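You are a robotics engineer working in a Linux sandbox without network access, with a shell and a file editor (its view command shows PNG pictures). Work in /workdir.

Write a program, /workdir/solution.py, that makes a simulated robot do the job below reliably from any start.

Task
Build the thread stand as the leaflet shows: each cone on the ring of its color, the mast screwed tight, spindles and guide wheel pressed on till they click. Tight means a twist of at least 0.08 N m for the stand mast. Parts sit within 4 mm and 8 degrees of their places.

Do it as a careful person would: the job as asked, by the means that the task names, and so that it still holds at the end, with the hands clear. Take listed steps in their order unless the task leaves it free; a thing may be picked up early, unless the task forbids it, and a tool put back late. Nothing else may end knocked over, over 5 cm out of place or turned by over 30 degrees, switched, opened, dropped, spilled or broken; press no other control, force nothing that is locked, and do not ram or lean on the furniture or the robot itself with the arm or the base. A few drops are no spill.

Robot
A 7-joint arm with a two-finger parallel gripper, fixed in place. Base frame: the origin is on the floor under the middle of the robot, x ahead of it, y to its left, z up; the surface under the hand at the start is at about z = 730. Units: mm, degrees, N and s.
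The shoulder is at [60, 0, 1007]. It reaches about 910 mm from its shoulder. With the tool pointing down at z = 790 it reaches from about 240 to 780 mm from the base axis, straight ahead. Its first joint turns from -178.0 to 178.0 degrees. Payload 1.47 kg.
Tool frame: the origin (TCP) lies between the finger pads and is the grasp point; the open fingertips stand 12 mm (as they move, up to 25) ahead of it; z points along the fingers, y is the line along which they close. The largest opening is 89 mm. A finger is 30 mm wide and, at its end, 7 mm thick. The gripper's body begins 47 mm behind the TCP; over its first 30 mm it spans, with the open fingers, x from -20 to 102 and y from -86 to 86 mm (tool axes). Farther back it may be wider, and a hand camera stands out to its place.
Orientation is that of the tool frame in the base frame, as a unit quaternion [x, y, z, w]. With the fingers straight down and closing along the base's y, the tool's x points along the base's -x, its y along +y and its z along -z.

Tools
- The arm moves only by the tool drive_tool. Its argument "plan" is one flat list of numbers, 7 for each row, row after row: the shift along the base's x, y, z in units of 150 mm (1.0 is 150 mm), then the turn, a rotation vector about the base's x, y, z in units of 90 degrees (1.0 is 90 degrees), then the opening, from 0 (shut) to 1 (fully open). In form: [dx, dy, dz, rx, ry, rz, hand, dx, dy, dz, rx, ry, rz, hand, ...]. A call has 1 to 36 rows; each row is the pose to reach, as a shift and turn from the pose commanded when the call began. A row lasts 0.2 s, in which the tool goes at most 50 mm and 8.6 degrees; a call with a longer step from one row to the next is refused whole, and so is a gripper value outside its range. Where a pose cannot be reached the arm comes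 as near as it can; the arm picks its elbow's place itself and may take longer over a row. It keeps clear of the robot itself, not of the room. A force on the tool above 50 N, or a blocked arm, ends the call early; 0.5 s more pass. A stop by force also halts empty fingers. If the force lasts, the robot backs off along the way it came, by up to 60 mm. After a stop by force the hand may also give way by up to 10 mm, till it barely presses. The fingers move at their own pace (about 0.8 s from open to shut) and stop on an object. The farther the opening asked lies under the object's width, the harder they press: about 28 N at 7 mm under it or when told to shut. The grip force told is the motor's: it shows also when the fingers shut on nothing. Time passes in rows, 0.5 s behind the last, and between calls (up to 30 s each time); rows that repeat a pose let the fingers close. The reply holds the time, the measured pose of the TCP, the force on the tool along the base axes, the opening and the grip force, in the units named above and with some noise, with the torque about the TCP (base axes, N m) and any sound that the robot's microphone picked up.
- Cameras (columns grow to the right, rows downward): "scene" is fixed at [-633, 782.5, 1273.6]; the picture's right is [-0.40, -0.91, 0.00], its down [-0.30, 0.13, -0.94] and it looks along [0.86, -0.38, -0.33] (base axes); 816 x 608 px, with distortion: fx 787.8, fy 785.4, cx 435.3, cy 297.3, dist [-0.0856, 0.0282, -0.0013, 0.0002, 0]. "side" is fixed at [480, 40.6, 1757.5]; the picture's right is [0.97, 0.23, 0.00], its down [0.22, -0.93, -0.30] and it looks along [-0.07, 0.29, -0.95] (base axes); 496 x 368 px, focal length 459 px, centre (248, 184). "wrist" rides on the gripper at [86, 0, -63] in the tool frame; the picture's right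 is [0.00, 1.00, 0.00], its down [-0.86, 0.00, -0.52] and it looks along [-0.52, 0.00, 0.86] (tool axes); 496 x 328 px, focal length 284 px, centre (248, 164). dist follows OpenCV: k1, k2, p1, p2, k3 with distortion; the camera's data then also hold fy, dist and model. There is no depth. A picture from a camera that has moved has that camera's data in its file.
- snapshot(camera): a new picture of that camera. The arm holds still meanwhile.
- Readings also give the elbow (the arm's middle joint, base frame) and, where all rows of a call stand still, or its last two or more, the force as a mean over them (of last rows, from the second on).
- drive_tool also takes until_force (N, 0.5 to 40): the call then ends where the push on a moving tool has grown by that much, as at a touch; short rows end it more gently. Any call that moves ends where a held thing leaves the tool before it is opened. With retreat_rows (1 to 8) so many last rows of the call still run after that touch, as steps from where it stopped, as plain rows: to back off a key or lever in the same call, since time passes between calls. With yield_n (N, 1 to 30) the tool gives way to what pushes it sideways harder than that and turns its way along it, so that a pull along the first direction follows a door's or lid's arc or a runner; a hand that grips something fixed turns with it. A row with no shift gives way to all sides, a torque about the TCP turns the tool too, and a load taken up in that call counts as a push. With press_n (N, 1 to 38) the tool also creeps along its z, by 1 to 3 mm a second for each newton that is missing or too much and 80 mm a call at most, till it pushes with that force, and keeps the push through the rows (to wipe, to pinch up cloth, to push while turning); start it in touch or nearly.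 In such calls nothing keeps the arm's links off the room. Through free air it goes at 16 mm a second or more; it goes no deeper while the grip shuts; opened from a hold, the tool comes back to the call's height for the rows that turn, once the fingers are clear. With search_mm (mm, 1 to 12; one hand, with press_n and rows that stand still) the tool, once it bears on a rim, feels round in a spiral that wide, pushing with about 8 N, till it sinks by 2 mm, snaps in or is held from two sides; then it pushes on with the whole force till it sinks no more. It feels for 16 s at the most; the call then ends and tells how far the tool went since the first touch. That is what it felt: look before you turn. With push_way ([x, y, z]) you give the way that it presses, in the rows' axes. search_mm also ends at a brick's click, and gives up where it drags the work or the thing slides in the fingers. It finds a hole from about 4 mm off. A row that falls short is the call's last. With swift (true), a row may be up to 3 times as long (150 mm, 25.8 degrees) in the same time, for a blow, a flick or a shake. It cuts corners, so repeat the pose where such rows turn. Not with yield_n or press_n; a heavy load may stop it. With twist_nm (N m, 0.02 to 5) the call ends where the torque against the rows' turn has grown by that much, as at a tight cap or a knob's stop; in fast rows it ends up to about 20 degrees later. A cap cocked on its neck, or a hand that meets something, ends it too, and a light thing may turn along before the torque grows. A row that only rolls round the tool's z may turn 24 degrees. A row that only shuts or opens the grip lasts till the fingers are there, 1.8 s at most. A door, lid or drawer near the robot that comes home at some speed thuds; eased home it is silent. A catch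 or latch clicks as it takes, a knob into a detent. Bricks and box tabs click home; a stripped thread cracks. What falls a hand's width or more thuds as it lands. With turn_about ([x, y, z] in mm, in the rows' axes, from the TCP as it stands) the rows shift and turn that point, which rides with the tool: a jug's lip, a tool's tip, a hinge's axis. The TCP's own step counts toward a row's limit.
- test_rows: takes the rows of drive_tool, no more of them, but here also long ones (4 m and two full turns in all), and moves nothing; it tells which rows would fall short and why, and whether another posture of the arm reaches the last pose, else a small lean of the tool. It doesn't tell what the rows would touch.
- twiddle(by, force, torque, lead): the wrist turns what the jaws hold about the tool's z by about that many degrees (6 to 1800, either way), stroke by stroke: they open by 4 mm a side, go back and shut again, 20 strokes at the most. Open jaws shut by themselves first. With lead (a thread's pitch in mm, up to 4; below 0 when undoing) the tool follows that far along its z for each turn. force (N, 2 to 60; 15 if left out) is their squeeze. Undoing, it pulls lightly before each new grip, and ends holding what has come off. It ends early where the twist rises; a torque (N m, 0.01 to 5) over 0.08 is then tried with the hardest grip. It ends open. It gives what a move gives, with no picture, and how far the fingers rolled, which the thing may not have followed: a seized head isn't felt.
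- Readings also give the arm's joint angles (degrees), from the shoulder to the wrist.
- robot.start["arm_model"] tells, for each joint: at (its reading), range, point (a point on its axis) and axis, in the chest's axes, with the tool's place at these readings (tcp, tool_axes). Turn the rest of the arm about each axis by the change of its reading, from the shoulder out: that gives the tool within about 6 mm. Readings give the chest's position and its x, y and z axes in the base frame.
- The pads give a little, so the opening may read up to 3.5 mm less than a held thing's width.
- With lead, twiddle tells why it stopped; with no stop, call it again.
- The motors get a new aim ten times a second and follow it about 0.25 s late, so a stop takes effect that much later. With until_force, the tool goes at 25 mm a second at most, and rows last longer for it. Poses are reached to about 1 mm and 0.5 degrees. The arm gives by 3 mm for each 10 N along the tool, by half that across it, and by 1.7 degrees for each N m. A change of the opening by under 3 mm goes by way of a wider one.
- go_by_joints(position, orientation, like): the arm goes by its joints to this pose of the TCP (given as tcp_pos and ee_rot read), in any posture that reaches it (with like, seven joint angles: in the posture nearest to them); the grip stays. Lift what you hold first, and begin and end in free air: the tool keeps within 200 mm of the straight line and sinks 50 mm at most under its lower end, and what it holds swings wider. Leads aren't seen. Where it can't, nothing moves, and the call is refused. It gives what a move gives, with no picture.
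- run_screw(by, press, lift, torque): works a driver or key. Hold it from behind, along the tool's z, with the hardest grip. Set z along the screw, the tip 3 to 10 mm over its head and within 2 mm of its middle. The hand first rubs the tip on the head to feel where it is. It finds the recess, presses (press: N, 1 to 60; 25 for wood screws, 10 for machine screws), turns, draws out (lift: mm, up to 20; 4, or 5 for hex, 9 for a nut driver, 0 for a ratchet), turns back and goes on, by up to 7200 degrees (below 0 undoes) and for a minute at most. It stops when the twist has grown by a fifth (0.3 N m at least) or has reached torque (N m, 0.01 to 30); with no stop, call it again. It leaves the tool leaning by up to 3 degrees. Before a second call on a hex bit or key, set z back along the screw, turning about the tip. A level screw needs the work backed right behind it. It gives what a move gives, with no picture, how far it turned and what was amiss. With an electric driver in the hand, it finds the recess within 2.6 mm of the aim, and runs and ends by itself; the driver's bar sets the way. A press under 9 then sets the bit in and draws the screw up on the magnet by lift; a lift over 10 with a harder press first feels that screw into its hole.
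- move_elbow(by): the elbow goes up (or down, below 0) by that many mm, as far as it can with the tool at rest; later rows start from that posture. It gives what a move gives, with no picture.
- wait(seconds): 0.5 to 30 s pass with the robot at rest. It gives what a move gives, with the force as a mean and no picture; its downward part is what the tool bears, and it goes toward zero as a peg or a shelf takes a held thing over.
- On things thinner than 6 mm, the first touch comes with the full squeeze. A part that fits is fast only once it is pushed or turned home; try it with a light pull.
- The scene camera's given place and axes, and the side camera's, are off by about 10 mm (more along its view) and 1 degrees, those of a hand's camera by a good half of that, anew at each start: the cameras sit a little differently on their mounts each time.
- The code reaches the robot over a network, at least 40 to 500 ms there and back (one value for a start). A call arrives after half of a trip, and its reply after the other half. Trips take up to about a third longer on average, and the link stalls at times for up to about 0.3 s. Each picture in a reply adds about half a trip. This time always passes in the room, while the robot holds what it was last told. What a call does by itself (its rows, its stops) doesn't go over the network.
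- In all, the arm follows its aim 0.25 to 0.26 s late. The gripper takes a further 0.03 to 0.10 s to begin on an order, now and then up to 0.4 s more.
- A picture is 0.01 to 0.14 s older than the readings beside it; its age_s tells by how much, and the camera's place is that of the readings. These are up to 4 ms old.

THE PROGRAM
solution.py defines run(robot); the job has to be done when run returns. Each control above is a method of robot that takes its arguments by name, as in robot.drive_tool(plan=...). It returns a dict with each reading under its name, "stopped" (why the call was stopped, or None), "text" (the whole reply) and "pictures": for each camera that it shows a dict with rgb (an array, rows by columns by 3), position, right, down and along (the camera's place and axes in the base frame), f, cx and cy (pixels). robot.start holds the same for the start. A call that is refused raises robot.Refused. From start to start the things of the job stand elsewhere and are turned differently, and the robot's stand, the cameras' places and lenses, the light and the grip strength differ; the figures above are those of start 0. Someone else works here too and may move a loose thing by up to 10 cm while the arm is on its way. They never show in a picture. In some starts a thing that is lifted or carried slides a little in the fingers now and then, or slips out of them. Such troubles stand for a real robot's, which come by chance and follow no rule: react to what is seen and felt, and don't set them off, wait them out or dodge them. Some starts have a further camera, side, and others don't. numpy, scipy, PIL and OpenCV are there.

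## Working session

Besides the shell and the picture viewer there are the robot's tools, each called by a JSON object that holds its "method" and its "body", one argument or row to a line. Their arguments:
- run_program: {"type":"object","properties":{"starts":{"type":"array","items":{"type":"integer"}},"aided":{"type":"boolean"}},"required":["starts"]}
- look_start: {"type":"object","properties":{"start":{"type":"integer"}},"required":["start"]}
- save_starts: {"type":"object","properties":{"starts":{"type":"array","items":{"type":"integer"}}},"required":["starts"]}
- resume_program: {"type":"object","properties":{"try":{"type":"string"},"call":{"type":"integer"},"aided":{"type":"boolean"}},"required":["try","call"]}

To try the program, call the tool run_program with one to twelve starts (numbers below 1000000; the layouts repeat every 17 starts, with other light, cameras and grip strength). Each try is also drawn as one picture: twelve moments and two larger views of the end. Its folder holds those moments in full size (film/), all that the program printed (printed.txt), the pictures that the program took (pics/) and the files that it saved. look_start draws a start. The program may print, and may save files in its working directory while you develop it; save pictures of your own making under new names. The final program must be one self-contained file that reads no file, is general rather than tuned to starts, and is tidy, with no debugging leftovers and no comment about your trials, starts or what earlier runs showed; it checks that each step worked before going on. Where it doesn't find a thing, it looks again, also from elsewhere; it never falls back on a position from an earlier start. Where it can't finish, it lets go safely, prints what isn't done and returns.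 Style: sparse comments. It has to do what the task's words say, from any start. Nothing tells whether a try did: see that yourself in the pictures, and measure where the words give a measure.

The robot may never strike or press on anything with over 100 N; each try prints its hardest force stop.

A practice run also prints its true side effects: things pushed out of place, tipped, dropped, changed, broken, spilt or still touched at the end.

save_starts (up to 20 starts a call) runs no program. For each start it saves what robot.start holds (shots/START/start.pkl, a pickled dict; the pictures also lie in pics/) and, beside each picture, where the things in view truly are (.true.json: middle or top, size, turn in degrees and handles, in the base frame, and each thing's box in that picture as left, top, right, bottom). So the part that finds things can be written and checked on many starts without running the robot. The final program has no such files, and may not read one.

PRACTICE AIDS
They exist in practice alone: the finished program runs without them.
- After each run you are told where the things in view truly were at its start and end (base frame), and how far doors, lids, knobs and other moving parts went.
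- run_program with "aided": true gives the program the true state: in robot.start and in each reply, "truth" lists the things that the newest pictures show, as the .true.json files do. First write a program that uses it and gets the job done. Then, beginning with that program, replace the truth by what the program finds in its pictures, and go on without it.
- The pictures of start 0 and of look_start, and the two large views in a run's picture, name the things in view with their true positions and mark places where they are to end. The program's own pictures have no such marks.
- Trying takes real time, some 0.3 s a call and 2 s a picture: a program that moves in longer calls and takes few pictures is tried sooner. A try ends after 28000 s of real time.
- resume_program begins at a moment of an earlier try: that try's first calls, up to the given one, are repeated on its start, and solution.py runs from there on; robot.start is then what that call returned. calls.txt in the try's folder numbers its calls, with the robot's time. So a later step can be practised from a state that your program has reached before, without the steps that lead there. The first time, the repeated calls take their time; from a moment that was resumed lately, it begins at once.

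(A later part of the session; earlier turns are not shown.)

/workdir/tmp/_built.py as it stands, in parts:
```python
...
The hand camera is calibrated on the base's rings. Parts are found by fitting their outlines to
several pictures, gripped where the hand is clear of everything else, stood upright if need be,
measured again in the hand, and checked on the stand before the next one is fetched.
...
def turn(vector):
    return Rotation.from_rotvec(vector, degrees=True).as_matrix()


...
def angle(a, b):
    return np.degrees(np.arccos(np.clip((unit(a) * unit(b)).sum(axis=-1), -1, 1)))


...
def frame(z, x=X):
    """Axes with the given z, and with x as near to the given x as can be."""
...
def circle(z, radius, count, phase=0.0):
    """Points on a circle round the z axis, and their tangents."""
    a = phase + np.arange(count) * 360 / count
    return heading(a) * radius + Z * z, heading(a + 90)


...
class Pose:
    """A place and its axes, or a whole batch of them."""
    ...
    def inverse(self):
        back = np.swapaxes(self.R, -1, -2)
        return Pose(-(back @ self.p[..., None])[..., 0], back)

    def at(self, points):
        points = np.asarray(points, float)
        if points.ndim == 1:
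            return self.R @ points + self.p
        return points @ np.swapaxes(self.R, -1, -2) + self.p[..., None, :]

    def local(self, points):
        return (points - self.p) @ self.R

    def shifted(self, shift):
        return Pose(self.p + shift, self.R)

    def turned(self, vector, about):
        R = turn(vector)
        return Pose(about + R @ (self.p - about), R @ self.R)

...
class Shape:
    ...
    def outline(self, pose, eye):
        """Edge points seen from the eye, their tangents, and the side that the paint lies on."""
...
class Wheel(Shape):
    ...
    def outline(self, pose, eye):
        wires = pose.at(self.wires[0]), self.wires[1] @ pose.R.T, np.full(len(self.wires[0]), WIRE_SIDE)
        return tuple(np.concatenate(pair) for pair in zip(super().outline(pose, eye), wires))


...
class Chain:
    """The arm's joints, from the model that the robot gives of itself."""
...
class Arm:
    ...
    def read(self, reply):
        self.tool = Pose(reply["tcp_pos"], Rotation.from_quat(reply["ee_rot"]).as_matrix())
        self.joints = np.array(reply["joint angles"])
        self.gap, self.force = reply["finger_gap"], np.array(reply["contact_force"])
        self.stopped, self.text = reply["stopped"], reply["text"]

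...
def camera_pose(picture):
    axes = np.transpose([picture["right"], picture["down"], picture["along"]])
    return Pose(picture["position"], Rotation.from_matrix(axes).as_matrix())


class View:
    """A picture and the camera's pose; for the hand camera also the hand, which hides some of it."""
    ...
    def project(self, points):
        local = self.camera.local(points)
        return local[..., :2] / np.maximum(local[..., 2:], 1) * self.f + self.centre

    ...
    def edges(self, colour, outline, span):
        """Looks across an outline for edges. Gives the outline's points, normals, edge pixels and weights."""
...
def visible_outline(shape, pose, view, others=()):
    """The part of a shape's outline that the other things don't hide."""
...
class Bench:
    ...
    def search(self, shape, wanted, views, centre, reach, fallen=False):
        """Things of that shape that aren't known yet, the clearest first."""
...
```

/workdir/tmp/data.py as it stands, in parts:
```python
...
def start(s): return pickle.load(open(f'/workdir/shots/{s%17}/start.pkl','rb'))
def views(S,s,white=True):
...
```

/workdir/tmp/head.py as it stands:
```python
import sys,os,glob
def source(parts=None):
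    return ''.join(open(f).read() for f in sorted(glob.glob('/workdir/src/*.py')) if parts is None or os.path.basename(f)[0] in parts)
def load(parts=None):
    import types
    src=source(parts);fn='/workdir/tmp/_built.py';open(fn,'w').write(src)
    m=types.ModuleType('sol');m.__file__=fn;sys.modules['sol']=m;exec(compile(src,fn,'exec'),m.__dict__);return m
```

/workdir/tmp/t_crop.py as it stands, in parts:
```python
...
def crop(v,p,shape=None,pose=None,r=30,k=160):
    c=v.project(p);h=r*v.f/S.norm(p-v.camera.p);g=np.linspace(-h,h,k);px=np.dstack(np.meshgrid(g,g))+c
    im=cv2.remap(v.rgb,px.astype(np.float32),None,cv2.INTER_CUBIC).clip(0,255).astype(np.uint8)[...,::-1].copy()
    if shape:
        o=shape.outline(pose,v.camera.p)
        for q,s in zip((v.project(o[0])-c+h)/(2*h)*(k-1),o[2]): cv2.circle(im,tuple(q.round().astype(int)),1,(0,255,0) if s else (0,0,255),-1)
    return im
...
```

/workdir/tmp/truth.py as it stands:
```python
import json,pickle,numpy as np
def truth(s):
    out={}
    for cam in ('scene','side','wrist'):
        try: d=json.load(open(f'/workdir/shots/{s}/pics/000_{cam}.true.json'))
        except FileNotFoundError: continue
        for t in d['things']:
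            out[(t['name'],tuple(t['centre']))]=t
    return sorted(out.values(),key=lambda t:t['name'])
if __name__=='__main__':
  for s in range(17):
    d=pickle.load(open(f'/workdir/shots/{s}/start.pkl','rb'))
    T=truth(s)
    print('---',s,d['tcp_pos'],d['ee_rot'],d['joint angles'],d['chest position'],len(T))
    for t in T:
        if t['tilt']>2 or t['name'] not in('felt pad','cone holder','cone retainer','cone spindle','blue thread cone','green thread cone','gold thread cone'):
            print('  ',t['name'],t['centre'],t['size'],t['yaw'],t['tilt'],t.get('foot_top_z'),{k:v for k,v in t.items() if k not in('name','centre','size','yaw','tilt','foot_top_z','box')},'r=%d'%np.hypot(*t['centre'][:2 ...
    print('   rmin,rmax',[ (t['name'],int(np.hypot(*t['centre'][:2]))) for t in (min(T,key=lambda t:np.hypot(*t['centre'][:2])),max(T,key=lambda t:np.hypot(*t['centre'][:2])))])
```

```bash
cd /workdir && grep -h calibrated runs/011_start*/trace.txt; awk '$2=="#55",$2=="#81"' runs/011_start4/trace.txt | cut -c1-220; echo; awk '$2=="#205",$2=="#216"' runs/011_start4/trace.txt | cut -c1-260;  awk '$2=="#337",$2=="#348"' runs/011_start4/trace.txt | cut -c1-260
```

```text
  22.5 #13 calibrated [ 4.6 -0.6 -6.6] [ 0.02 -0.    0.14] base [512.9 370.7 761.2] tilt 0.0@0 yaw 44.7
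  93.1 #48 calibrated [ 3.7 -0.9 -6.2] [-0.06 -0.02 -0.08] base [513.0 370.6 760.8] tilt 0.0@0 yaw 44.9
  26.0 #15 calibrated [-3.3  3.6  2.1] [-0.49  0.21  0.15] base [524.8 -49.3 762.0] tilt 0.0@0 yaw -0.3
  94.3 #49 calibrated [-3.8  4.3  1.7] [-0.46  0.28 -0.23] base [524.6 -49.3 762.6] tilt 0.0@0 yaw 0.0
  27.0 #14 calibrated [2.1 3.3 1.5] [-0.45  0.35  0.01] base [524.5 49.6 762.4] tilt 0.0@0 yaw -0.4
  97.1 #47 calibrated [1.4 3.7 0.8] [-0.46  0.35 -0.34] base [524.5 49.6 763.2] tilt 0.0@0 yaw -0.0
  24.8 #13 calibrated [-1.4 -1.1 15.5] [-0.17  0.04  0.09] base [525.4 49.7 748.2] tilt 0.0@0 yaw 0.1
 158.4 #73 calibrated [-1.3 -1.6 16.5] [-0.06  0.05 -0.23] base [525.2 49.6 747.2] tilt 0.0@0 yaw 0.4
 112.4 #55    drive 4  follow<move<rise<pick [508.5, -100.3, 899.2] F [0.7, -0.3, -1.1] gap 10.0 J3 28 J7 -57  
 112.4 #55 picked spindle cost 0.7 width 9.4 gap 10.0 tool tilt 0 [-0.1 -0.0 123.2] lean 0.0
 115.6 #57    drive 11  follow<travel<deliver<install [582.6, 48.5, 909.2] F [0.7, -0.2, 0.4] gap 10.0 J3 37 J7 -16  
 115.6 #57 held     [-0.1 -0.0 123.2] lean 0.0
 115.6 #58   pic 17 picture<measure<deliver<install
 115.6 #58 measured [2.0 -0.0 122.8] lean -2.2
 117.5 #59    drive 3  follow<move<enter<deliver [584.9, 51.0, 890.1] F [-0.3, -0.1, 0.5] gap 10.0 J3 36 J7 -13  
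 120.2 #60    drive 10 {'press_n': 8} press<enter<deliver<install [586.3, 51.4, 885.8] F [2.0, -0.1, 3.5] gap 10.0 J3 35 J7 -13  
 121.5 #61    drive 3  follow<move<rise<enter [585.4, 51.4, 895.0] F [-0.4, -0.3, -0.7] gap 10.0 J3 36 J7 -14  
 121.5 #61 held     [1.9 0.0 122.6] lean -2.2
 121.5 #62   pic 18 picture<measure<enter<deliver
 121.5 #62 measured [3.9 -0.0 122.6] lean -3.2
 123.2 #63    drive 2  follow<move<enter<deliver [583.9, 50.8, 890.0] F [-0.1, -0.1, -0.1] gap 10.0 J3 35 J7 -13  
 124.1 #64    drive 1  follow<align<enter<deliver [584.4, 51.1, 889.6] F [0.2, -0.5, -0.6] gap 10.0 J3 35 J7 -13  
 125.0 #65    drive 1  follow<align<enter<deliver [585.3, 50.4, 889.8] F [0.3, -0.4, -0.3] gap 10.0 J3 35 J7 -13  
 127.8 #66    drive 10 {'press_n': 8} press<enter<deliver<install [585.7, 51.0, 886.0] F [-0.1, 0.6, 8.2] gap 10.0 J3 35 J7 -13  
 129.1 #67    drive 3  follow<move<rise<enter [584.1, 50.9, 895.7] F [0.0, 0.6, 0.5] gap 10.0 J3 35 J7 -14  
 129.1 #67 held     [3.9 -0.0 122.7] lean -3.2
 129.1 #68   pic 19 picture<measure<enter<deliver
 129.1 #68 measured [2.6 -0.0 122.7] lean -2.6
 130.7 #69    drive 2  follow<move<enter<deliver [583.5, 50.3, 889.2] F [-0.6, -0.4, 0.3] gap 10.0 J3 35 J7 -13  
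 131.6 #70    drive 1  follow<align<enter<deliver [583.4, 50.3, 889.2] F [-0.1, 0.8, 0.0] gap 10.0 J3 35 J7 -13  
 134.3 #71    drive 10 {'press_n': 8} press<enter<deliver<install [584.9, 50.9, 886.1] F [-0.3, 0.0, 7.9] gap 10.0 J3 35 J7 -13  
 135.6 #72    drive 3  follow<move<rise<enter [583.2, 50.1, 895.7] F [0.1, 0.0, -0.3] gap 10.0 J3 35 J7 -14  
 135.6 #72 held     [2.6 -0.0 122.9] lean -2.6
 135.6 #73   pic 20 picture<measure<enter<deliver
 135.6 #73 measured [0.9 -0.0 122.8] lean -1.7
 137.3 #74    drive 2  follow<move<enter<deliver [586.2, 52.1, 889.1] F [-0.6, -0.1, 0.3] gap 10.0 J3 35 J7 -14  
 138.3 #75    drive 1  follow<align<enter<deliver [586.8, 51.2, 889.3] F [-0.1, -0.8, 0.3] gap 10.0 J3 35 J7 -14  
 139.2 #76    drive 1  follow<align<enter<deliver [585.9, 52.2, 890.2] F [-0.2, 0.5, 0.1] gap 10.0 J3 35 J7 -14  
 141.9 #77    drive 10 {'press_n': 8} press<enter<deliver<install [585.6, 51.6, 873.3] F [-4.0, -0.9, 7.7] gap 10.0 J3 34 J7 -13  ['heard: snap']
 143.6 #78    drive 5 {'press_n': 14} press<enter<deliver<install [585.7, 51.6, 873.3] F [-6.4, -0.9, 13.5] gap 10.0 J3 34 J7 -13  
 145.8 #79    drive 2  set_opening<release<deliver<install [585.2, 51.5, 873.4] F [0.1, 0.2, 0.7] gap 23.6 J3 34 J7 -13  
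 146.9 #80    drive 2  follow<move<rise<release [585.7, 51.7, 916.9] F [0.1, -0.4, 0.1] gap 23.6 J3 35 J7 -15  
 146.9 #81   pic 21 picture<confirm<install<persist

 343.8 #205    drive 4  follow<move<rise<pick [478.2, 302.5, 812.1] F [-0.2, -0.1, -0.4] gap 27.0 J3 8 J7 113  
 343.8 #205 picked cone holder cost 2.0 width 27.1 gap 27.0 tool tilt 0 [0.3 0.0 39.4] lean -0.1
 347.9 #207    drive 14  follow<travel<deliver<install [494.6, 1.3, 944.3] F [0.5, -0.7, 0.2] gap 0.0 J3 -7 J7 120 stopped in row 14: the held thing left the tool; the commanded pose is now the measured one ['heard: thud']
 349.4 #208    drive 2  set_opening<check_grip<travel<deliver [495.6, 2.1, 944.4] F [-0.7, 0.4, -0.3] gap 44.7 J3 -7 J7 120  
 350.7 #209    drive 3  follow<move<rise<install [494.7, 1.5, 1013.6] F [-1.1, -0.1, -0.5] gap 44.7 J3 -7 J7 120  
 350.7 #210   pic 41 picture<confirm<install<persist
 357.8 #212    drive 28  follow<travel<look<confirm [486.7, -6.0, 936.3] F [-0.3, 0.5, 0.8] gap 0.1 J3 -17 J7 -59  
 357.8 #213   pic 42 picture<look<confirm<install
 363.3 #215    drive 20  follow<travel<look<confirm [494.4, 8.9, 937.8] F [-0.7, -0.3, 0.4] gap 0.1 J3 -9 J7 62  
 363.3 #216   pic 43 picture<look<confirm<install
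 615.9 #337    drive 4  follow<move<rise<pick [522.5, 383.5, 843.2] F [0.8, 0.3, 0.6] gap 44.5 J3 8 J7 113  
 615.9 #337 picked green cone cost 0.9 width 46.3 gap 45.4 tool tilt 0 [-1.3 0.0 67.9] lean 0.1
 620.3 #339    drive 16  follow<travel<deliver<install [496.3, -1.0, 973.7] F [-0.2, 0.7, -0.3] gap 0.0 J3 -7 J7 75 stopped in row 16: the held thing left the tool; the commanded pose is now the measured one 
 622.0 #340    drive 2  set_opening<check_grip<travel<deliver [496.3, -1.0, 973.7] F [0.0, -0.3, 0.8] gap 63.6 J3 -7 J7 75  
 623.4 #341    drive 3  follow<move<rise<install [496.9, -2.3, 1043.8] F [0.3, 0.4, -0.4] gap 63.6 J3 -7 J7 75  
 623.4 #342   pic 66 picture<confirm<install<persist
 629.4 #344    drive 23  follow<travel<look<confirm [485.4, -6.8, 957.4] F [0.3, 0.4, 0.6] gap 0.0 J3 -15 J7 -58  
 629.4 #345   pic 67 picture<look<confirm<install
 634.9 #347    drive 20  follow<travel<look<confirm [493.3, 10.0, 959.6] F [-0.2, -0.4, -0.2] gap 0.0 J3 -6 J7 62  
 634.9 #348   pic 68 picture<look<confirm<install
```

```bash
cd /workdir && grep -v '^ *[0-9.]* #[0-9]*    *\(drive\|pic\)' runs/011_start5/trace.txt | cut -c1-200 | awk 'NR<23 || (NR>50 && NR<85)'; tail -5 /tmp/mock_all.txt
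```

```text
  24.8 #13 calibrated [-1.4 -1.1 15.5] [-0.17  0.04  0.09] base [525.4 49.7 748.2] tilt 0.0@0 yaw 0.1
  55.1 #40 identify ['blue cone', 'gold cone', 'green cone', 'cone holder', 'felt pad', 'mast', 'spindle', 'guide wheel', 'retainer'] {} False [('retainer', '[320.8 -152.2 731.2] tilt 180.0@-101', 0.5
 114.8 #67 identify ['blue cone', 'gold cone', 'green cone', 'cone holder', 'felt pad', 'mast', 'spindle', 'guide wheel', 'retainer'] {'fallen': True} False [('spindle', '[460.5 -100.5 731.2] tilt 0.0
 158.4 #73 calibrated [-1.3 -1.6 16.5] [-0.06  0.05 -0.23] base [525.2 49.6 747.2] tilt 0.0@0 yaw 0.4
 158.4 #73 base [525.2 49.6 747.2] tilt 0.0@0 yaw 0.4 board [508.8 50.6 727.2] tilt 0.0@98 yaw -89.9 leaflet [720.5 -1.3 722.2] tilt 60.0@178
 158.4 #73    thing blue cone [328.5 124.5 746.6] tilt 98.0@177 mid [286.4 126.2 740.6] score 0.54
 158.4 #73    thing gold cone [578.2 261.0 728.2] tilt 0.0@-86 mid [578.2 261.  770.7] score 0.74
 158.4 #73    thing green cone [542.8 336.6 728.2] tilt 0.0@-66 mid [542.8 336.6 770.7] score 0.71
 158.4 #73    thing cone holder [396.7 302.9 728.2] tilt 0.0@-51 mid [396.7 302.9 748.2] score 0.67
 158.4 #73    thing cone holder [484.1 201.7 728.2] tilt 0.0@20 mid [484.1 201.7 748.2] score 0.58
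 158.4 #73    thing cone holder [341.1 -42.5 731.9] tilt 95.0@-178 mid [321.2 -43.  730.2] score 0.57
 158.4 #73    thing felt pad [358.0 376.4 726.9] tilt 24.0@179 mid [356.  376.4 731.5] score 0.66
 158.4 #73    thing felt pad [344.4 216.6 724.7] tilt 16.7@179 mid [343.  216.7 729.5] score 0.66
 158.4 #73    thing felt pad [672.9 361.2 722.8] tilt 16.0@0 mid [674.3 361.2 727.6] score 0.63
 158.4 #73    thing mast [599.3 -101.4 728.2] tilt 0.0@11 mid [ 599.3 -101.4  823.4] score 0.52
 158.4 #73    thing spindle [508.9 -99.9 731.2] tilt 0.0@-74 mid [508.9 -99.9 797.7] score 0.58
 158.4 #73    thing guide wheel [561.7 -318.6 725.5] tilt 12.3@-87 mid [ 561.8 -321.2  737.2] score 0.41
 158.4 #73    thing retainer [662.7 -197.5 724.3] tilt 39.3@-1 mid [ 667.2 -197.6  729.7] score 0.64
 158.4 #73    thing retainer [535.2 -160.9 727.4] tilt 9.7@-41 mid [ 536.1 -161.6  734.3] score 0.60
 158.4 #73    thing retainer [320.8 -152.2 731.2] tilt 180.0@-101 mid [ 320.8 -152.2  724.2] score 0.53
 158.4 #73    thing spindle [460.5 -100.5 731.2] tilt 0.0@-83 mid [ 460.5 -100.5  797.7] score 0.67
 158.4 #73 ==== install 0 spindle
 377.9 #191 inspected felt pad [670.5 360.5 725.7] tilt 13.9@3 mid [671.7 360.6 730.5]
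 384.9 #194 !! pick Setback the fingers met something over the felt pad
 384.9 #194 !! install Setback the fingers met something over the felt pad
 386.8 #195 ==== install 3 felt pad
 386.8 #195 LOST felt pad [670.5 360.5 725.7] tilt 13.9@3
 396.1 #201 identify ['felt pad'] {} True [('felt pad', '[670.8 359.8 723.2] tilt 14.2@-3', np.float64(0.62))]
 403.3 #204 inspected felt pad [670.4 360.3 725.2] tilt 16.5@0 mid [671.8 360.3 730. ]
 409.9 #207 !! pick Setback the fingers met something over the felt pad
 409.9 #207 !! install Setback the fingers met something over the felt pad
 411.6 #208 ==== install 3 felt pad
 411.6 #208 LOST felt pad [670.4 360.3 725.2] tilt 16.5@0
 420.5 #214 identify ['felt pad'] {} True [('felt pad', '[670.9 359.6 723.7] tilt 14.3@-4', np.float64(0.62))]
 427.5 #217 !! inspect Setback the felt pad isn't where it was
 427.5 #217 !! install Setback the felt pad isn't where it was
 429.9 #218 ==== install 3 felt pad
 429.9 #218 LOST felt pad [670.9 359.6 723.7] tilt 14.3@-4
 438.6 #224 identify ['felt pad'] {} True [('felt pad', '[671.0 359.8 723.5] tilt 13.9@-5', np.float64(0.63))]
 445.0 #227 !! inspect Setback the felt pad isn't where it was
 445.0 #227 !! install Setback the felt pad isn't where it was
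 447.3 #228 ==== install 3 felt pad
 447.3 #228 LOST felt pad [671.0 359.8 723.5] tilt 13.9@-5
 456.0 #234 identify ['felt pad'] {} True [('felt pad', '[671.0 359.7 723.0] tilt 14.8@-1', np.float64(0.63))]
 462.8 #237 !! inspect Setback the felt pad isn't where it was
 462.8 #237 !! install Setback the felt pad isn't where it was
 465.0 #238 ==== install 3 felt pad
 465.0 #238 LOST felt pad [671.0 359.7 723.0] tilt 14.8@-1
 473.5 #244 identify ['felt pad'] {} True [('felt pad', '[671.3 359.6 723.5] tilt 13.7@-4', np.float64(0.64))]
 480.4 #247 !! inspect Setback the felt pad isn't where it was
 480.4 #247 !! install Setback the felt pad isn't where it was
 482.8 #248 ==== install 3 felt pad
 482.8 #248 LOST felt pad [671.3 359.6 723.5] tilt 13.7@-4
 491.5 #254 identify ['felt pad'] {} True [('felt pad', '[671.0 359.8 722.7] tilt 15.0@-2', np.float64(0.63))]
 498.7 #257 inspected felt pad [670.4 360.8 726.1] tilt 12.6@12 mid [671.5 361.  731. ]
 505.8 #260 !! pick Setback the fingers met something over the felt pad
Not finished: the hand can't get at the felt pad. Still to be fitted: felt pad, felt pad, cone holder, cone holder, cone holder, blue cone, green cone, gold cone, retainer, retainer, retainer, mast, guide wheel.
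=== layout 10 seated 4 in order True sim 152s calls 73 pics 27 real 144s
--- layout 11
=== layout 11 seated 17 in order True sim 594s calls 260 pics 70 real 119s
--- layout 12
```

```bash
cd /workdir && cat > tmp/st.py <<'E'
import re,sys,glob,numpy as np
for f in sys.argv[1:]:
    print(f);prev=None;out=[]
    for l in open(f+'/trace.txt'):
        if '==== install' in l: out.append('\n '+l.split('install')[1].strip()+':')
        m=re.search(r'\[([-\d.]+), ([-\d.]+), ([-\d.]+)\] F \[([-\d.]+), ([-\d.]+), ([-\d.]+)\]',l)
        if 'measured' in l and 'stopped' not in l: out.append('m'+re.search(r'\[(\S+) ',l).group(1)+'/'+l.split()[-1])
        if m:
            v=np.array(m.groups(),float)
            if 'align<enter' in l: out.append('a')
            if 'press<enter' in l and 'drive 10' in l: d=v[:3]-prev[:3];out.append('P(%.1f,%.1f,%.0f|%.0f,%.0f,%.0f)'%(*d,*v[3:]))
            if 'snap' in l: out.append('snap')
            prev=v
        if 'confirm True' in l or 'confirm False' in l: out.append(l.split('confirm')[1].split('lost')[0].strip())
    print(' '.join(out))
E
python3 tmp/st.py runs/011_start{0,1,4} | cut -c1-220; grep -c . runs/011_start5/trace.txt; ls runs/011_start5/pics | head
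```

```text
runs/011_start0

 0 spindle: m-0.6/0.1 a a a a a a a a a a a P(-0.6,-0.1,-17|-4,-3,8) snap True lift -0.5 
 1 spindle: m0.1/-0.2 a a a a P(0.2,0.1,-17|-4,0,9) snap True lift -0.5 
 2 spindle: m-0.1/0.1 a P(0.0,0.6,-17|-4,-2,9) snap True lift 0.0 
 3 felt pad: m-0.3/-0.1 P(-0.2,0.3,-27|1,-0,-1) True lift -1.5 
 4 felt pad: m-0.0/0.3 P(0.0,-0.2,-24|-1,0,-0) True lift 1.0 
 5 felt pad: m-0.6/-0.2 P(-0.2,-0.4,-23|-0,0,-1) True lift -0.5 
 6 cone holder: m-0.2/-0.4 P(-0.7,0.2,-26|0,-1,-0) True lift -2.0 
 7 cone holder: m-0.3/-0.2 P(-0.5,-0.1,-22|0,-0,0) True lift -1.0 
 8 cone holder: m1.1/-0.4 P(-0.7,-0.6,-23|-0,-0,-0) True lift 0.5 
 9 blue cone: m-1.0/0.2 P(0.2,0.2,-27|-0,-0,-1) True lift -0.5 
 10 green cone: m-1.3/0.8 P(-0.1,0.0,-24|0,0,-1) True lift -2.0 
 11 gold cone: m-0.9/0.6 P(0.5,0.6,-24|0,0,-1) False lift 3.0 
 11 gold cone: m-1.3/0.6 P(0.0,-0.5,-24|-0,1,-0) True lift -2.0 
 12 retainer: m0.1/0.5 a a P(-0.4,1.0,-21|-1,1,1) True lift -0.5 
 13 retainer: m1.6/0.1 a P(-0.6,0.1,-20|-1,2,0) True lift 1.5 
 14 retainer: 
 14 retainer:
runs/011_start1

 0 spindle: m3.8/-3.6 m3.7/-3.1 a a a a a a a a a a a a a a P(-2.4,0.4,0|3,-1,9) m0.0/-0.6 P(0.1,-0.4,-16|-4,-0,8) snap True lift 0.0 
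 1 spindle: m-0.0/-0.3 a a a P(0.3,-1.1,-17|-2,-1,8) snap True lift -0.5 
 2 spindle: m1.2/-0.3 P(0.8,-0.5,-17|-4,-1,8) snap True lift -0.5 
 3 felt pad: m0.2/0.5 P(0.2,-0.2,-23|0,-0,1) True lift 1.0 
 4 felt pad: m0.9/0.1 P(0.0,-0.5,-21|0,-0,0) True lift 0.5 
 5 felt pad: m-2.0/0.1 P(-0.4,0.5,-22|1,-0,-0) True lift -1.0 
 6 cone holder: m0.6/-0.2 a a P(-0.6,-0.7,-22|1,0,-0) True lift 0.0 
 7 cone holder: m1.0/-0.6 a P(0.0,-0.2,-21|1,-0,-0) True lift 0.0 
 8 cone holder: 
 8 cone holder: m-9.9/-0.1 a P(0.2,-0.6,-18|2,-1,-0) True lift 0.0 
 9 blue cone: m-0.5/0.4 a a P(-0.8,0.3,-24|0,-0,0) True lift -2.0 
 10 green cone: m0.9/0.6 P(0.2,0.0,-22|-0,1,-2) True lift 2.5 
 11 gold cone: m-0.3/1.0 P(-0.4,0.2,-21|-0,0,-0) True lift 0.5 
 12 retainer: m-10.0/0.3 P(0.0,-0.4,-24|-1,1,0) True lift 0.0 
 13 retainer: m0.7/0.6 a a P(0.4,0.0,-21|0,-0,-0) True lift -0.5 
 14 retainer:
runs/011_start4

 0 spindle: m2.0/-2.2 P(1.4,0.4,-4|2,-0,4) m3.9/-3.2 a a P(0.4,0.6,-4|-0,1,8) m2.6/-2.6 a P(1.5,0.6,-3|-0,0,8) m0.9/-1.7 a a P(-0.3,-0.6,-17|-4,-1,8) snap True lift -0.5 
 1 spindle: m0.8/-0.9 a a a a P(0.0,-0.2,-17|2,0,-0) snap True lift -1.0 
 2 spindle: m0.4/-0.4 P(1.3,-0.9,-16|-3,-2,8) snap True lift -1.0 
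 3 felt pad: m0.7/0.8 P(-0.3,1.0,-23|0,-0,0) True lift 1.0 
 4 felt pad: m0.8/0.8 a P(0.0,0.3,-20|0,-0,0) True lift 0.0 
 5 felt pad: m-0.1/0.3 P(-0.2,0.4,-21|0,-0,0) True lift 1.0 
 6 cone holder: m1.1/-0.5 a P(0.3,0.2,-24|0,0,0) True lift -0.5 
 7 cone holder: False lift 83.5 
 7 cone holder: 
 7 cone holder: m25.4/-60.3 a P(0.3,-0.4,-18|-0,-0,-0) True lift -1.0 
 8 cone holder: m-6.0/116.3 m-6.3/117.5 
 8 cone holder: m-23.5/60.7 a a a P(0.6,0.9,-8|-1,1,5) m-21.9/61.3 P(0.4,0.6,-9|0,2,-0) m-24.8/68.0 a a P(0.4,0.5,-16|1,-1,1) True lift -2.0 
 9 blue cone: m-0.0/0.5 P(0.1,-0.1,-23|-0,-0,-1) True lift -1.0 
 10 green cone: False lift 99.5 
 10 green cone: m9.9/0.8 P(0.0,-0.2,-21|1,-0,-0) True lift 0.0 
 11 gold cone: m-0.2/0.9 P(-0.3,0.1,-21|0,0,-0) True lift 1.0 
 12 retainer: m0.6/-0.2 P(0.0,0.6,-22|2,-3,1) True lift 0.5 
 13 retainer: m0.6/-0.1 a P(0.1,0.0,-21|0,0,0) True lift -0.5 
 14 retainer: m0.6/-0.1 P(0.9,0.0,-14|3,-0,1) m-0.9/0.4 P(0.4,0.4,-21|0,-0,0) True lift -0.5 
 15 mast: m0.0/0.2 a a a P(0.2,-0.2,-12|-2,0,5) True lift 0.0 
 16 guide wheel: m0.3/-2.7 a P(0.2,0.6,-17|-3,3,7) snap True lift -2.0
387
000_scene.json
000_scene.png
000_side.json
000_side.png
000_wrist.json
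000_wrist.png
003_wrist.json
003_wrist.png
007_wrist.json
007_wrist.png
```

```bash
cd /workdir && awk '/install 0 /,/install 1 /' runs/011_start1/trace.txt | cut -c1-200 | awk 'NR<26 || NR>32'; awk '/install 11 /,/install 12 /' runs/011_start0/trace.txt | cut -c1-170 | head -40; tail -n +27 /tmp/mock_all.txt
```

```text
  94.3 #49 ==== install 0 spindle
  98.0 #51    drive 11  follow<travel<fetch<install [507.4, -201.0, 944.7] F [-0.3, -0.3, -0.7] gap 26.7 J3 3 J7 -65  
  98.0 #52   pic 16 picture<inspect<fetch<install
  98.0 #52 inspected spindle [507.9 -199.2 745.6] tilt 0.0@170 mid [ 507.9 -199.2  812.1]
 102.0 #54    drive 4  follow<travel<pick<fetch [507.5, -196.6, 915.4] F [0.1, 0.0, -0.5] gap 26.7 J3 3 J7 -58  
 104.9 #55    drive 5 {'until_force': 5} follow<lower<pick<fetch [508.3, -198.2, 869.1] F [0.2, 0.2, 0.1] gap 26.7 J3 2 J7 -58  
 105.7 #56    drive 1  follow<align<pick<fetch [508.1, -198.4, 869.0] F [-0.7, -0.4, -0.3] gap 26.7 J3 2 J7 -58  
 107.2 #57    drive 2  set_opening<pick<fetch<install [508.1, -198.4, 869.0] F [-0.1, -0.4, 0.2] gap 10.1 J3 2 J7 -58  
 108.5 #58    drive 4  follow<move<rise<pick [507.8, -198.3, 898.1] F [0.5, 0.0, 0.3] gap 10.1 J3 2 J7 -58  
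 108.5 #58 picked spindle cost 0.5 width 9.4 gap 10.1 tool tilt 0 [-0.7 0.0 123.4] lean 0.1
 111.5 #60    drive 11  follow<travel<deliver<install [581.9, -45.6, 908.2] F [0.3, 1.1, -0.3] gap 10.1 J3 10 J7 -47  
 111.5 #60 held     [-0.7 0.0 123.4] lean 0.1
 111.5 #61   pic 17 picture<measure<deliver<install
 111.5 #61 measured [3.8 0.0 114.2] lean -3.6
 113.5 #63    drive 4  follow<travel<deliver<install [585.9, -47.8, 898.1] F [-0.2, -0.2, -0.7] gap 10.1 J3 13 J7 -43  
 113.5 #63 held     [3.8 0.0 114.2] lean -3.6
 113.5 #64   pic 18 picture<measure<deliver<install
 113.5 #64 measured [3.7 0.0 114.5] lean -3.1
 115.1 #65    drive 3  follow<move<enter<deliver [585.9, -48.6, 885.6] F [-1.4, 0.4, 6.0] gap 10.1 J3 13 J7 -44  
 116.1 #66    drive 1  follow<align<enter<deliver [586.5, -48.0, 885.5] F [-1.2, -0.6, 7.0] gap 10.1 J3 13 J7 -44  
 116.9 #67    drive 1  follow<align<enter<deliver [586.5, -48.4, 885.5] F [-1.1, 0.5, 10.2] gap 10.1 J3 13 J7 -44  
 117.7 #68    drive 1  follow<align<enter<deliver [586.4, -48.1, 885.5] F [-0.6, 0.5, 11.8] gap 10.1 J3 13 J7 -44  
 118.5 #69    drive 1  follow<align<enter<deliver [586.4, -48.8, 885.6] F [0.3, 0.6, 12.7] gap 10.1 J3 13 J7 -44  
 119.3 #70    drive 1  follow<align<enter<deliver [586.1, -48.5, 885.6] F [0.9, 0.9, 12.8] gap 10.1 J3 13 J7 -44  
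 120.0 #71    drive 1  follow<align<enter<deliver [586.1, -48.3, 885.5] F [0.3, -0.3, 14.7] gap 10.1 J3 13 J7 -44  
 126.4 #79    drive 1  follow<align<enter<deliver [585.8, -47.4, 885.3] F [0.6, 1.1, 21.8] gap 10.1 J3 13 J7 -44  
 129.0 #80    drive 10 {'press_n': 8} press<enter<deliver<install [583.4, -47.0, 885.4] F [2.9, -0.6, 8.8] gap 10.1 J3 13 J7 -44  
 130.2 #81    drive 3  follow<move<rise<enter [578.2, -46.7, 891.9] F [-0.2, 0.3, -0.3] gap 10.1 J3 13 J7 -44  
 130.2 #81 held     [4.1 0.0 122.7] lean -3.1
 130.2 #82   pic 19 picture<measure<enter<deliver
 130.2 #82 measured [0.0 0.0 122.6] lean -0.6
 131.7 #83    drive 2  follow<move<enter<deliver [584.2, -48.5, 889.2] F [-0.6, -0.4, 0.5] gap 10.1 J3 13 J7 -46  
 134.3 #84    drive 10 {'press_n': 8} press<enter<deliver<install [584.3, -48.9, 872.9] F [-4.5, -0.3, 7.6] gap 10.1 J3 13 J7 -46  ['heard: snap']
 135.9 #85    drive 5 {'press_n': 14} press<enter<deliver<install [584.3, -48.9, 872.9] F [-5.2, -0.6, 14.6] gap 10.1 J3 13 J7 -46  
 137.5 #86    drive 2  set_opening<release<deliver<install [584.2, -48.9, 872.9] F [0.4, -0.4, -0.5] gap 23.8 J3 13 J7 -46  
 138.5 #87    drive 2  follow<move<rise<release [583.4, -48.6, 912.5] F [-0.7, 0.0, -0.9] gap 23.8 J3 13 J7 -47  
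 138.5 #88   pic 20 picture<confirm<install<persist
 138.5 #88 confirm True lift 0.0 lost False
 138.5 #88 installed True
 138.5 #88 ==== install 1 spindle
 393.4 #263 ==== install 11 gold cone
 397.9 #265    drive 15  follow<travel<fetch<install [165.0, 428.2, 872.4] F [-0.2, 0.3, 0.7] gap 64.1 J3 18 J7 64  
 397.9 #266   pic 50 picture<inspect<fetch<install
 397.9 #266 inspected gold cone [165.9 426.4 729.8] tilt 0.0@4 mid [165.9 426.4 772.3]
 400.8 #268    drive 4  follow<travel<pick<fetch [165.3, 426.2, 848.5] F [-0.5, -0.5, -0.2] gap 64.1 J3 18 J7 58  
 403.7 #269    drive 6 {'until_force': 5} follow<lower<pick<fetch [166.5, 426.6, 797.2] F [0.2, -0.6, 0.7] gap 64.1 J3 17 J7 61  
 405.3 #270    drive 2  set_opening<pick<fetch<install [165.7, 426.3, 797.3] F [-0.6, -0.3, 0.4] gap 46.6 J3 17 J7 61  
 406.6 #271    drive 4  follow<move<rise<pick [166.1, 426.5, 828.1] F [-0.2, -0.6, -1.2] gap 46.6 J3 18 J7 59  
 406.6 #271 picked gold cone cost 0.8 width 46.3 gap 46.6 tool tilt 0 [0.2 -0.0 67.5] lean 0.1
 410.3 #273    drive 14  follow<travel<deliver<install [457.0, 385.8, 969.3] F [-0.3, -0.8, -1.1] gap 46.6 J3 -1 J7 74  
 410.3 #273 held     [0.2 -0.0 67.5] lean 0.1
 410.3 #274   pic 51 picture<measure<deliver<install
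 410.3 #274 measured [-0.9 -0.0 67.3] lean 0.6
 411.8 #275    drive 3  follow<move<enter<deliver [456.7, 384.6, 951.4] F [-0.2, 0.6, -1.4] gap 46.6 J3 -1 J7 74  
 414.4 #276    drive 10 {'press_n': 5} press<enter<deliver<install [457.2, 385.2, 927.3] F [0.1, 0.5, -1.2] gap 45.1 J3 -1 J7 74  
 418.6 #277    drive 7 {'until_force': 5} follow<lower<deliver<install [455.6, 384.6, 843.5] F [-0.9, 0.3, -0.6] gap 45.1 J3 0 J7 74  
 419.9 #278    drive 2  set_opening<release<deliver<install [455.8, 384.7, 843.8] F [0.1, 0.2, -0.4] gap 59.7 J3 0 J7 74  
 421.3 #279    drive 4  follow<move<rise<release [455.2, 384.6, 962.4] F [-0.2, -0.2, -1.2] gap 59.7 J3 0 J7 74  
 421.3 #280   pic 52 picture<confirm<install<persist
 426.6 #282    drive 21  follow<travel<look<confirm [459.0, 371.1, 954.4] F [-0.1, 0.7, 0.4] gap 0.1 J3 14 J7 -58  
 426.6 #283   pic 53 picture<look<confirm<install
 431.6 #285    drive 20  follow<travel<look<confirm [442.7, 392.6, 953.5] F [-0.2, -0.3, 0.8] gap 0.1 J3 3 J7 62  
 431.6 #286   pic 54 picture<look<confirm<install
 431.6 #286 confirm False lift 3.0 lost False
 431.6 #286 installed False
 431.6 #286 ==== install 11 gold cone
 434.3 #288    drive 6  follow<travel<pick<fetch [458.0, 386.1, 892.5] F [0.3, 0.5, 0.4] gap 62.2 J3 0 J7 73  
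 437.0 #289    drive 5 {'until_force': 5} follow<lower<pick<fetch [456.9, 385.6, 847.4] F [0.2, 0.2, 0.4] gap 62.2 J3 0 J7 73  
 438.8 #290    drive 2  set_opening<pick<fetch<install [456.8, 385.7, 847.6] F [-0.6, 0.7, -0.4] gap 43.9 J3 0 J7 74  
 440.2 #291    drive 4  follow<move<rise<pick [457.4, 386.9, 877.2] F [-0.2, 0.7, -1.7] gap 43.9 J3 0 J7 74  
 440.2 #291 picked gold cone cost 1.2 width 44.8 gap 43.9 tool tilt 0 [0.1 0.0 73.8] lean 0.1
 442.1 #293    drive 6  follow<travel<deliver<install [458.4, 386.7, 975.8] F [-0.2, -0.2, -0.9] gap 43.9 J3 0 J7 74  
 442.1 #293 held     [0.1 0.0 73.8] lean 0.1
 442.1 #294   pic 55 picture<measure<deliver<install
 442.1 #294 measured [-1.3 -0.0 77.0] lean 0.6
 443.5 #295    drive 3  follow<move<enter<deliver [457.5, 385.7, 962.1] F [-0.8, -1.3, -0.7] gap 43.9 J3 0 J7 74  
 446.1 #296    drive 10 {'press_n': 5} press<enter<deliver<install [457.5, 385.2, 938.5] F [-0.2, 0.7, -0.5] gap 43.9 J3 0 J7 74  
 450.5 #297    drive 8 {'until_force': 5} follow<lower<deliver<install [457.7, 384.7, 849.1] F [0.5, 0.6, -0.5] gap 43.9 J3 0 J7 74  
 452.1 #298    drive 5 {'press_n': 5} press<deliver<install<persist [458.0, 385.1, 847.6] F [-0.6, -2.3, 4.9] gap 43.9 J3 0 J7 74  
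 453.6 #299    drive 2  set_opening<release<deliver<install [457.9, 385.1, 847.7] F [-0.3, -0.2, 0.5] gap 58.1 J3 0 J7 74  
--- layout 8
   [mock 332s] set down green cone 98 fall 0.1
=== layout 8 seated 17 in order True sim 649s calls 272 pics 74 real 157s
--- layout 9
=== layout 9 seated 17 in order True sim 573s calls 236 pics 69 real 124s
--- layout 10
Not finished: the hand can't get at the felt pad. Still to be fitted: felt pad, felt pad, cone holder, cone holder, cone holder, blue cone, green cone, gold cone, retainer, retainer, retainer, mast, guide wheel.
=== layout 10 seated 4 in order True sim 152s calls 73 pics 27 real 144s
--- layout 11
=== layout 11 seated 17 in order True sim 594s calls 260 pics 70 real 119s
--- layout 12
```

```bash
cd /workdir; ps aux | grep mock | head -3; ls runs/011_start1/pics | tr '\n' ' ' | sed 's/[0-9]*_wrist.json//g' | cut -c1-600; sed -n '58,63p' runs/011_start1/calls.txt | cut -c1-150; cat runs/011_start1/pics/061_wrist.json; cat tmp/data.py
```

```text
agent     3437  0.0  0.0   4320  2644 ?        S    19:58   0:00 grep mock
000_scene.json 000_scene.png 000_side.json 000_side.png  000_wrist.png  006_wrist.png  009_wrist.png  013_wrist.png  018_wrist.png  022_wrist.png  026_wrist.png  029_wrist.png  033_wrist.png  036_wrist.png  040_wrist.png  043_wrist.png  047_wrist.png  050_wrist.png  054_wrist.png  059_wrist.png  063_wrist.png  074_wrist.png  077_wrist.png  097_wrist.png  104_wrist.png  108_wrist.png  122_wrist.png  132_wrist.png  135_wrist.png  147_wrist.png  153_wrist.png  157_wrist.png  166_wrist.png  173_wrist.png  176_wrist.png  185_wrist.png  192_wrist.png  195_wrist.png  206_wrist.png  213_wrist.png  216
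58 108.5 s drive_tool
59 108.7 s test_rows
60 111.5 s drive_tool
61 111.6 s snapshot
62 112.1 s test_rows
63 113.5 s drive_tool
import sys;sys.path.insert(0,'/workdir/tmp')
import pickle,glob,numpy as np,cv2
from truth import truth
np.set_printoptions(precision=1,suppress=True,linewidth=200)
def runs():
    out={}
    for f in sorted(glob.glob('/workdir/runs/009_*/dump.pkl')+glob.glob('/workdir/runs/010_*/dump.pkl')+glob.glob('/workdir/runs/011_*/dump.pkl')):
        out[int(f.split('start')[1].split('/')[0])]=f
    return dict(sorted(out.items()))
def start(s): return pickle.load(open(f'/workdir/shots/{s%17}/start.pkl','rb'))
def views(S,s,white=True):
    d=pickle.load(open(runs()[s],'rb'));mp,mR,bp,bR,nom=pickle.load(open('/workdir/tmp/cal.pkl','rb'))[s];m=S.Pose(mp,mR);base=S.Pose(bp,bR)
    def mk(w):
        V=[]
        for sh in d['shots']:
            hand=S.Pose(sh['tcp'],S.camera_pose(sh['pic']).R@nom.T);V.append(S.View(sh['pic'],hand@m,w,hand,sh['gap']))
        return V
    V=mk(1.)
    if white:
        pts=base.at(S.circle(0,70,3,60)[0]);w=np.median(np.vstack([S.sample(v.rgb,v.project(pts)[None])[0] for v in V[:3]]),0);V=mk(w/w.mean())
    return V,base,S.Pose(*d['W'])cat: runs/011_start1/pics/061_wrist.json: No such file or directory
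```

```bash
cd /workdir && cat > tmp/rp.py <<'E'
import sys;sys.path.insert(0,'/workdir/tmp')
import head,json,glob,re,cv2,numpy as np,pickle,os
np.set_printoptions(precision=1,suppress=True,linewidth=200)
S=head.load();Z=S.Z;Pose=S.Pose;SH={s.name:s for s in S.SEARCH_ORDER}
def pic(f):
    d=json.load(open(f.replace('.png','.json')));d['rgb']=cv2.imread(f)[...,::-1].copy()
    for a,b in(('f','fx'),('f','focal')):
        if a not in d and b in d: d[a]=d[b]
    return d
class Run:
    def __init__(s,name):
        s.dir='/workdir/runs/'+name;s.files=sorted(glob.glob(s.dir+'/pics/*_wrist.png'),key=lambda f:int(os.path.basename(f).split('_')[0]))
        s.trace=open(s.dir+'/trace.txt').read().split('\n');s.gap={};gap=89
        for l in s.trace:
            if m:=re.search(r' gap ([\d.]+) J3',l): gap=float(m.group(1))
            if m:=re.search(r'  pic (\d+) ',l): s.gap[int(m.group(1))]=gap
        s.ev=pickle.load(open(s.dir+'/events.pkl','rb')) if os.path.exists(s.dir+'/events.pkl') else None
        if s.ev: s.stated=Pose(*s.ev['stated']);s.mount=Pose(*s.ev['mount']);s.white=s.ev['white'];return
        st=pickle.load(open('/workdir/shots/%d/start.pkl'%(int(name.split('start')[1])%17),'rb'))
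        s.stated=Pose(st['tcp_pos'],S.Chain(st).tool.R).inverse()@S.camera_pose(st['pictures']['wrist'])
        l=[l for l in s.trace if 'calibrated' in l][-1];a,b=[np.array(x.split(),float) for x in re.findall(r'\[([^\]]*)\]',l)[:2]]
        s.mount=Pose(s.stated.at(a),S.turn(b)@s.stated.R);s.white=1.
    def view(s,n,mount=None):
        p=pic(s.files[n]);hand=S.camera_pose(p)@s.stated.inverse();v=S.View(p,hand@(mount or s.mount),s.white,hand,s.gap.get(n,89));v.n=n;return v
def draw(view,items,scale=2,crop=None):
    im=cv2.resize(np.clip(view.rgb,0,255).astype(np.uint8),None,fx=scale,fy=scale,interpolation=cv2.INTER_CUBIC)[...,::-1].copy()
    for shape,pose,col in items:
        for q in view.project(shape.outline(pose,view.camera.p)[0]): cv2.circle(im,tuple(np.round(((q+.5)*scale-.5)*16).astype(int)),16,col,-1,cv2.LINE_AA,4)
    if crop is not None:
        c=((view.project(crop[0])+.5)*scale).astype(int);r=crop[1]*scale;im=cv2.copyMakeBorder(im,r,r,r,r,cv2.BORDER_CONSTANT);c=c.clip(0,np.array(im.shape[1::-1])-2*r);im=im[c[1]:c[1]+2*r,c[0]:c[0]+2*r]
    return im
def held(x,z,lean): return Pose([x,0,z],S.frame(np.array([np.sin(np.radians(lean)),0,-np.cos(np.radians(lean))])))
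E
cat > tmp/t1.py <<'E'
from rp import *
ims=[]
for name,n,a,b in(('011_start1',17,(-.7,123.4,.1),(3.8,114.2,-3.6)),('011_start4',17,(-.1,123.2,0),(2,122.8,-2.2)),('011_start4',18,(-.1,123.2,0),(3.9,122.6,-3.2))):
    r=Run(name);v=r.view(n);c=(v.hand.at([0,0,70.]),75)
    ims.append(np.vstack([draw(v,[],3,c),draw(v,[(S.SPINDLE,v.hand@held(*a),(0,255,0)),(S.SPINDLE,v.hand@held(*b),(0,0,255))],3,c)]))
cv2.imwrite('/tmp/o.png',np.hstack(ims))
E
cd tmp && python3 t1.py
```

```text
(no output)
```

View /tmp/o.png

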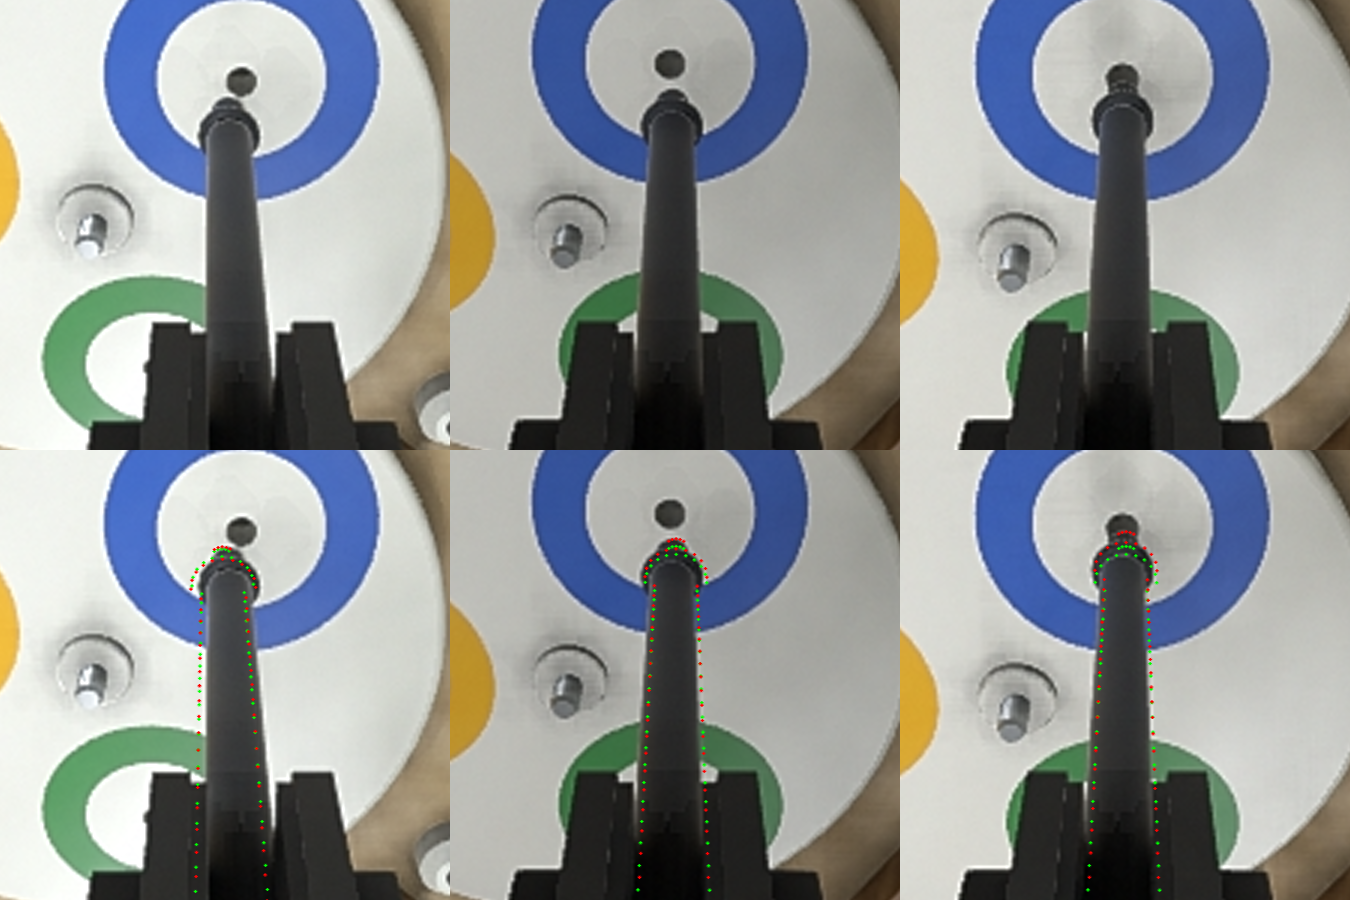

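```bash
cd /workdir/tmp && cat > t2.py <<'E'
from rp import *
from scipy.optimize import least_squares
TR={0:(513.0,370.7,45),1:(525,-50,0),4:(525,50,0),5:(525,50,0)}
def cal(views,mount,base,fixz,free=()):
    def model(x): return mount@Pose(x[:3],S.turn(x[3:6])),base.turned(Z*x[9],base.p).shifted(x[6:9]*[1,1,1-fixz])
    f0=views[0].f;c0=views[0].centre.copy()
    def misses(x):
        cam,pose=model(x)
        for v in views: v.camera=v.hand@cam;v.f=f0*(1+x[10]/100*('f' in free))
        k=np.array([1+x[11]/100*('s' in free)]*2+[1])
        return np.concatenate([((v.project(pose.at(l*k))-e)*n).sum(1)*w for v,l,n,e,w in found]+[x[:3]/10,x[3:6],x[8:]/100])
    x=np.zeros(12)
    for span in(12,6,3,2):
        pose=model(x)[1];found=[(v,*v.edges('vivid',S.visible_outline(S.BASE,pose,v),span)) for v in views];found=[(v,pose.local(p),*r) for v,p,*r in found]
        x=least_squares(misses,x,loss='cauchy',f_scale=span/4,x_scale='jac').x
    m=misses(x);return x,*model(x),np.median(abs(m))
np.set_printoptions(precision=2)
for st in(0,1,4,5):
    r=Run('011_start%d'%st);idx=[int(re.search(r'pic (\d+)',l).group(1)) for l in r.trace if 'pic ' in l and 'look<get_bearings' in l]
    x,y,yaw=TR[st];print(st,idx,[(round(float(S.angle(r.view(i).hand.axis,-Z)),1),int(r.view(i).hand.p[2])) for i in idx])
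    for fixz,free in((0,''),(1,''),(1,'f'),(1,'s')):
        V=[r.view(i,r.stated) for i in idx];o=cal(V,r.stated,Pose([x,y,761],S.turn(Z*yaw)),fixz,free);print('  ',fixz,free,o[0],'res %.3f'%o[3])
E
python3 t2.py
```

```text
0 [2, 3, 4, 14, 15] [(20.2, 1034), (0.2, 1036), (0.1, 1037), (0.3, 852), (0.2, 851)]
   0  [ 3.66 -0.93 -6.18 -0.02  0.09 -0.04  0.03 -0.08 -0.2  -0.12  0.    0.  ] res 0.088
   1  [ 3.65 -0.81 -6.35 -0.02  0.09 -0.02  0.02 -0.09  0.   -0.14  0.    0.  ] res 0.087
   1 f [ 3.65 -0.81 -6.33 -0.02  0.09 -0.02  0.02 -0.09  0.   -0.14 -0.01  0.  ] res 0.087
   1 s [ 3.65 -0.82 -6.29 -0.02  0.09 -0.02  0.02 -0.09  0.   -0.14  0.   -0.03] res 0.085
1 [2, 3, 4, 14, 15] [(20.1, 1032), (0.4, 1037), (0.2, 1036), (0.2, 860), (0.1, 858)]
   0  [-3.84  4.28  1.68  0.28  0.51  0.02 -0.36  0.7   1.65  0.07  0.    0.  ] res 0.096
   1  [-3.82  3.25  3.06  0.23  0.49  0.08 -0.29  0.69  0.   -0.    0.    0.  ] res 0.118
   1 f [-3.82  3.23  3.15  0.22  0.49  0.09 -0.29  0.69  0.   -0.01 -0.04  0.  ] res 0.118
   1 s [-3.82  3.26  3.04  0.23  0.5   0.08 -0.29  0.69  0.    0.    0.    0.01] res 0.118
4 [2, 3, 4, 14, 15] [(0.5, 989), (0.2, 990), (0.3, 989), (0.2, 860), (0.3, 858)]
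   0  [ 1.42  3.8   0.61  0.35  0.58 -0.07 -0.54 -0.44  2.48 -0.03  0.    0.  ] res 0.135
   1  [ 1.42  2.53  2.74  0.35  0.58 -0.06 -0.54 -0.43  0.   -0.04  0.    0.  ] res 0.135
   1 f [ 1.42  2.49  2.92  0.34  0.58 -0.06 -0.54 -0.43  0.   -0.04 -0.09  0.  ] res 0.136
   1 s [ 1.43  2.49  2.96  0.35  0.57 -0.05 -0.54 -0.44 -0.   -0.04  0.   -0.11] res 0.138
5 [2, 3, 4, 23, 24] [(0.1, 991), (0.2, 990), (0.2, 989), (0.2, 858), (0.4, 859)]
   0  [ -1.32  -0.89  15.45   0.05   0.17  -0.16   0.2   -0.36 -12.47   0.4    0.     0.  ] res 0.105
   1  [-1.31  5.52  4.77  0.04  0.14 -0.04  0.22 -0.38  0.    0.26  0.    0.  ] res 0.108
   1 f [-1.31  5.46  5.09  0.02  0.14 -0.04  0.22 -0.38 -0.    0.27 -0.17  0.  ] res 0.107
   1 s [-1.3   5.43  5.41  0.05  0.13 -0.03  0.22 -0.39 -0.    0.26  0.   -0.32] res 0.113
```

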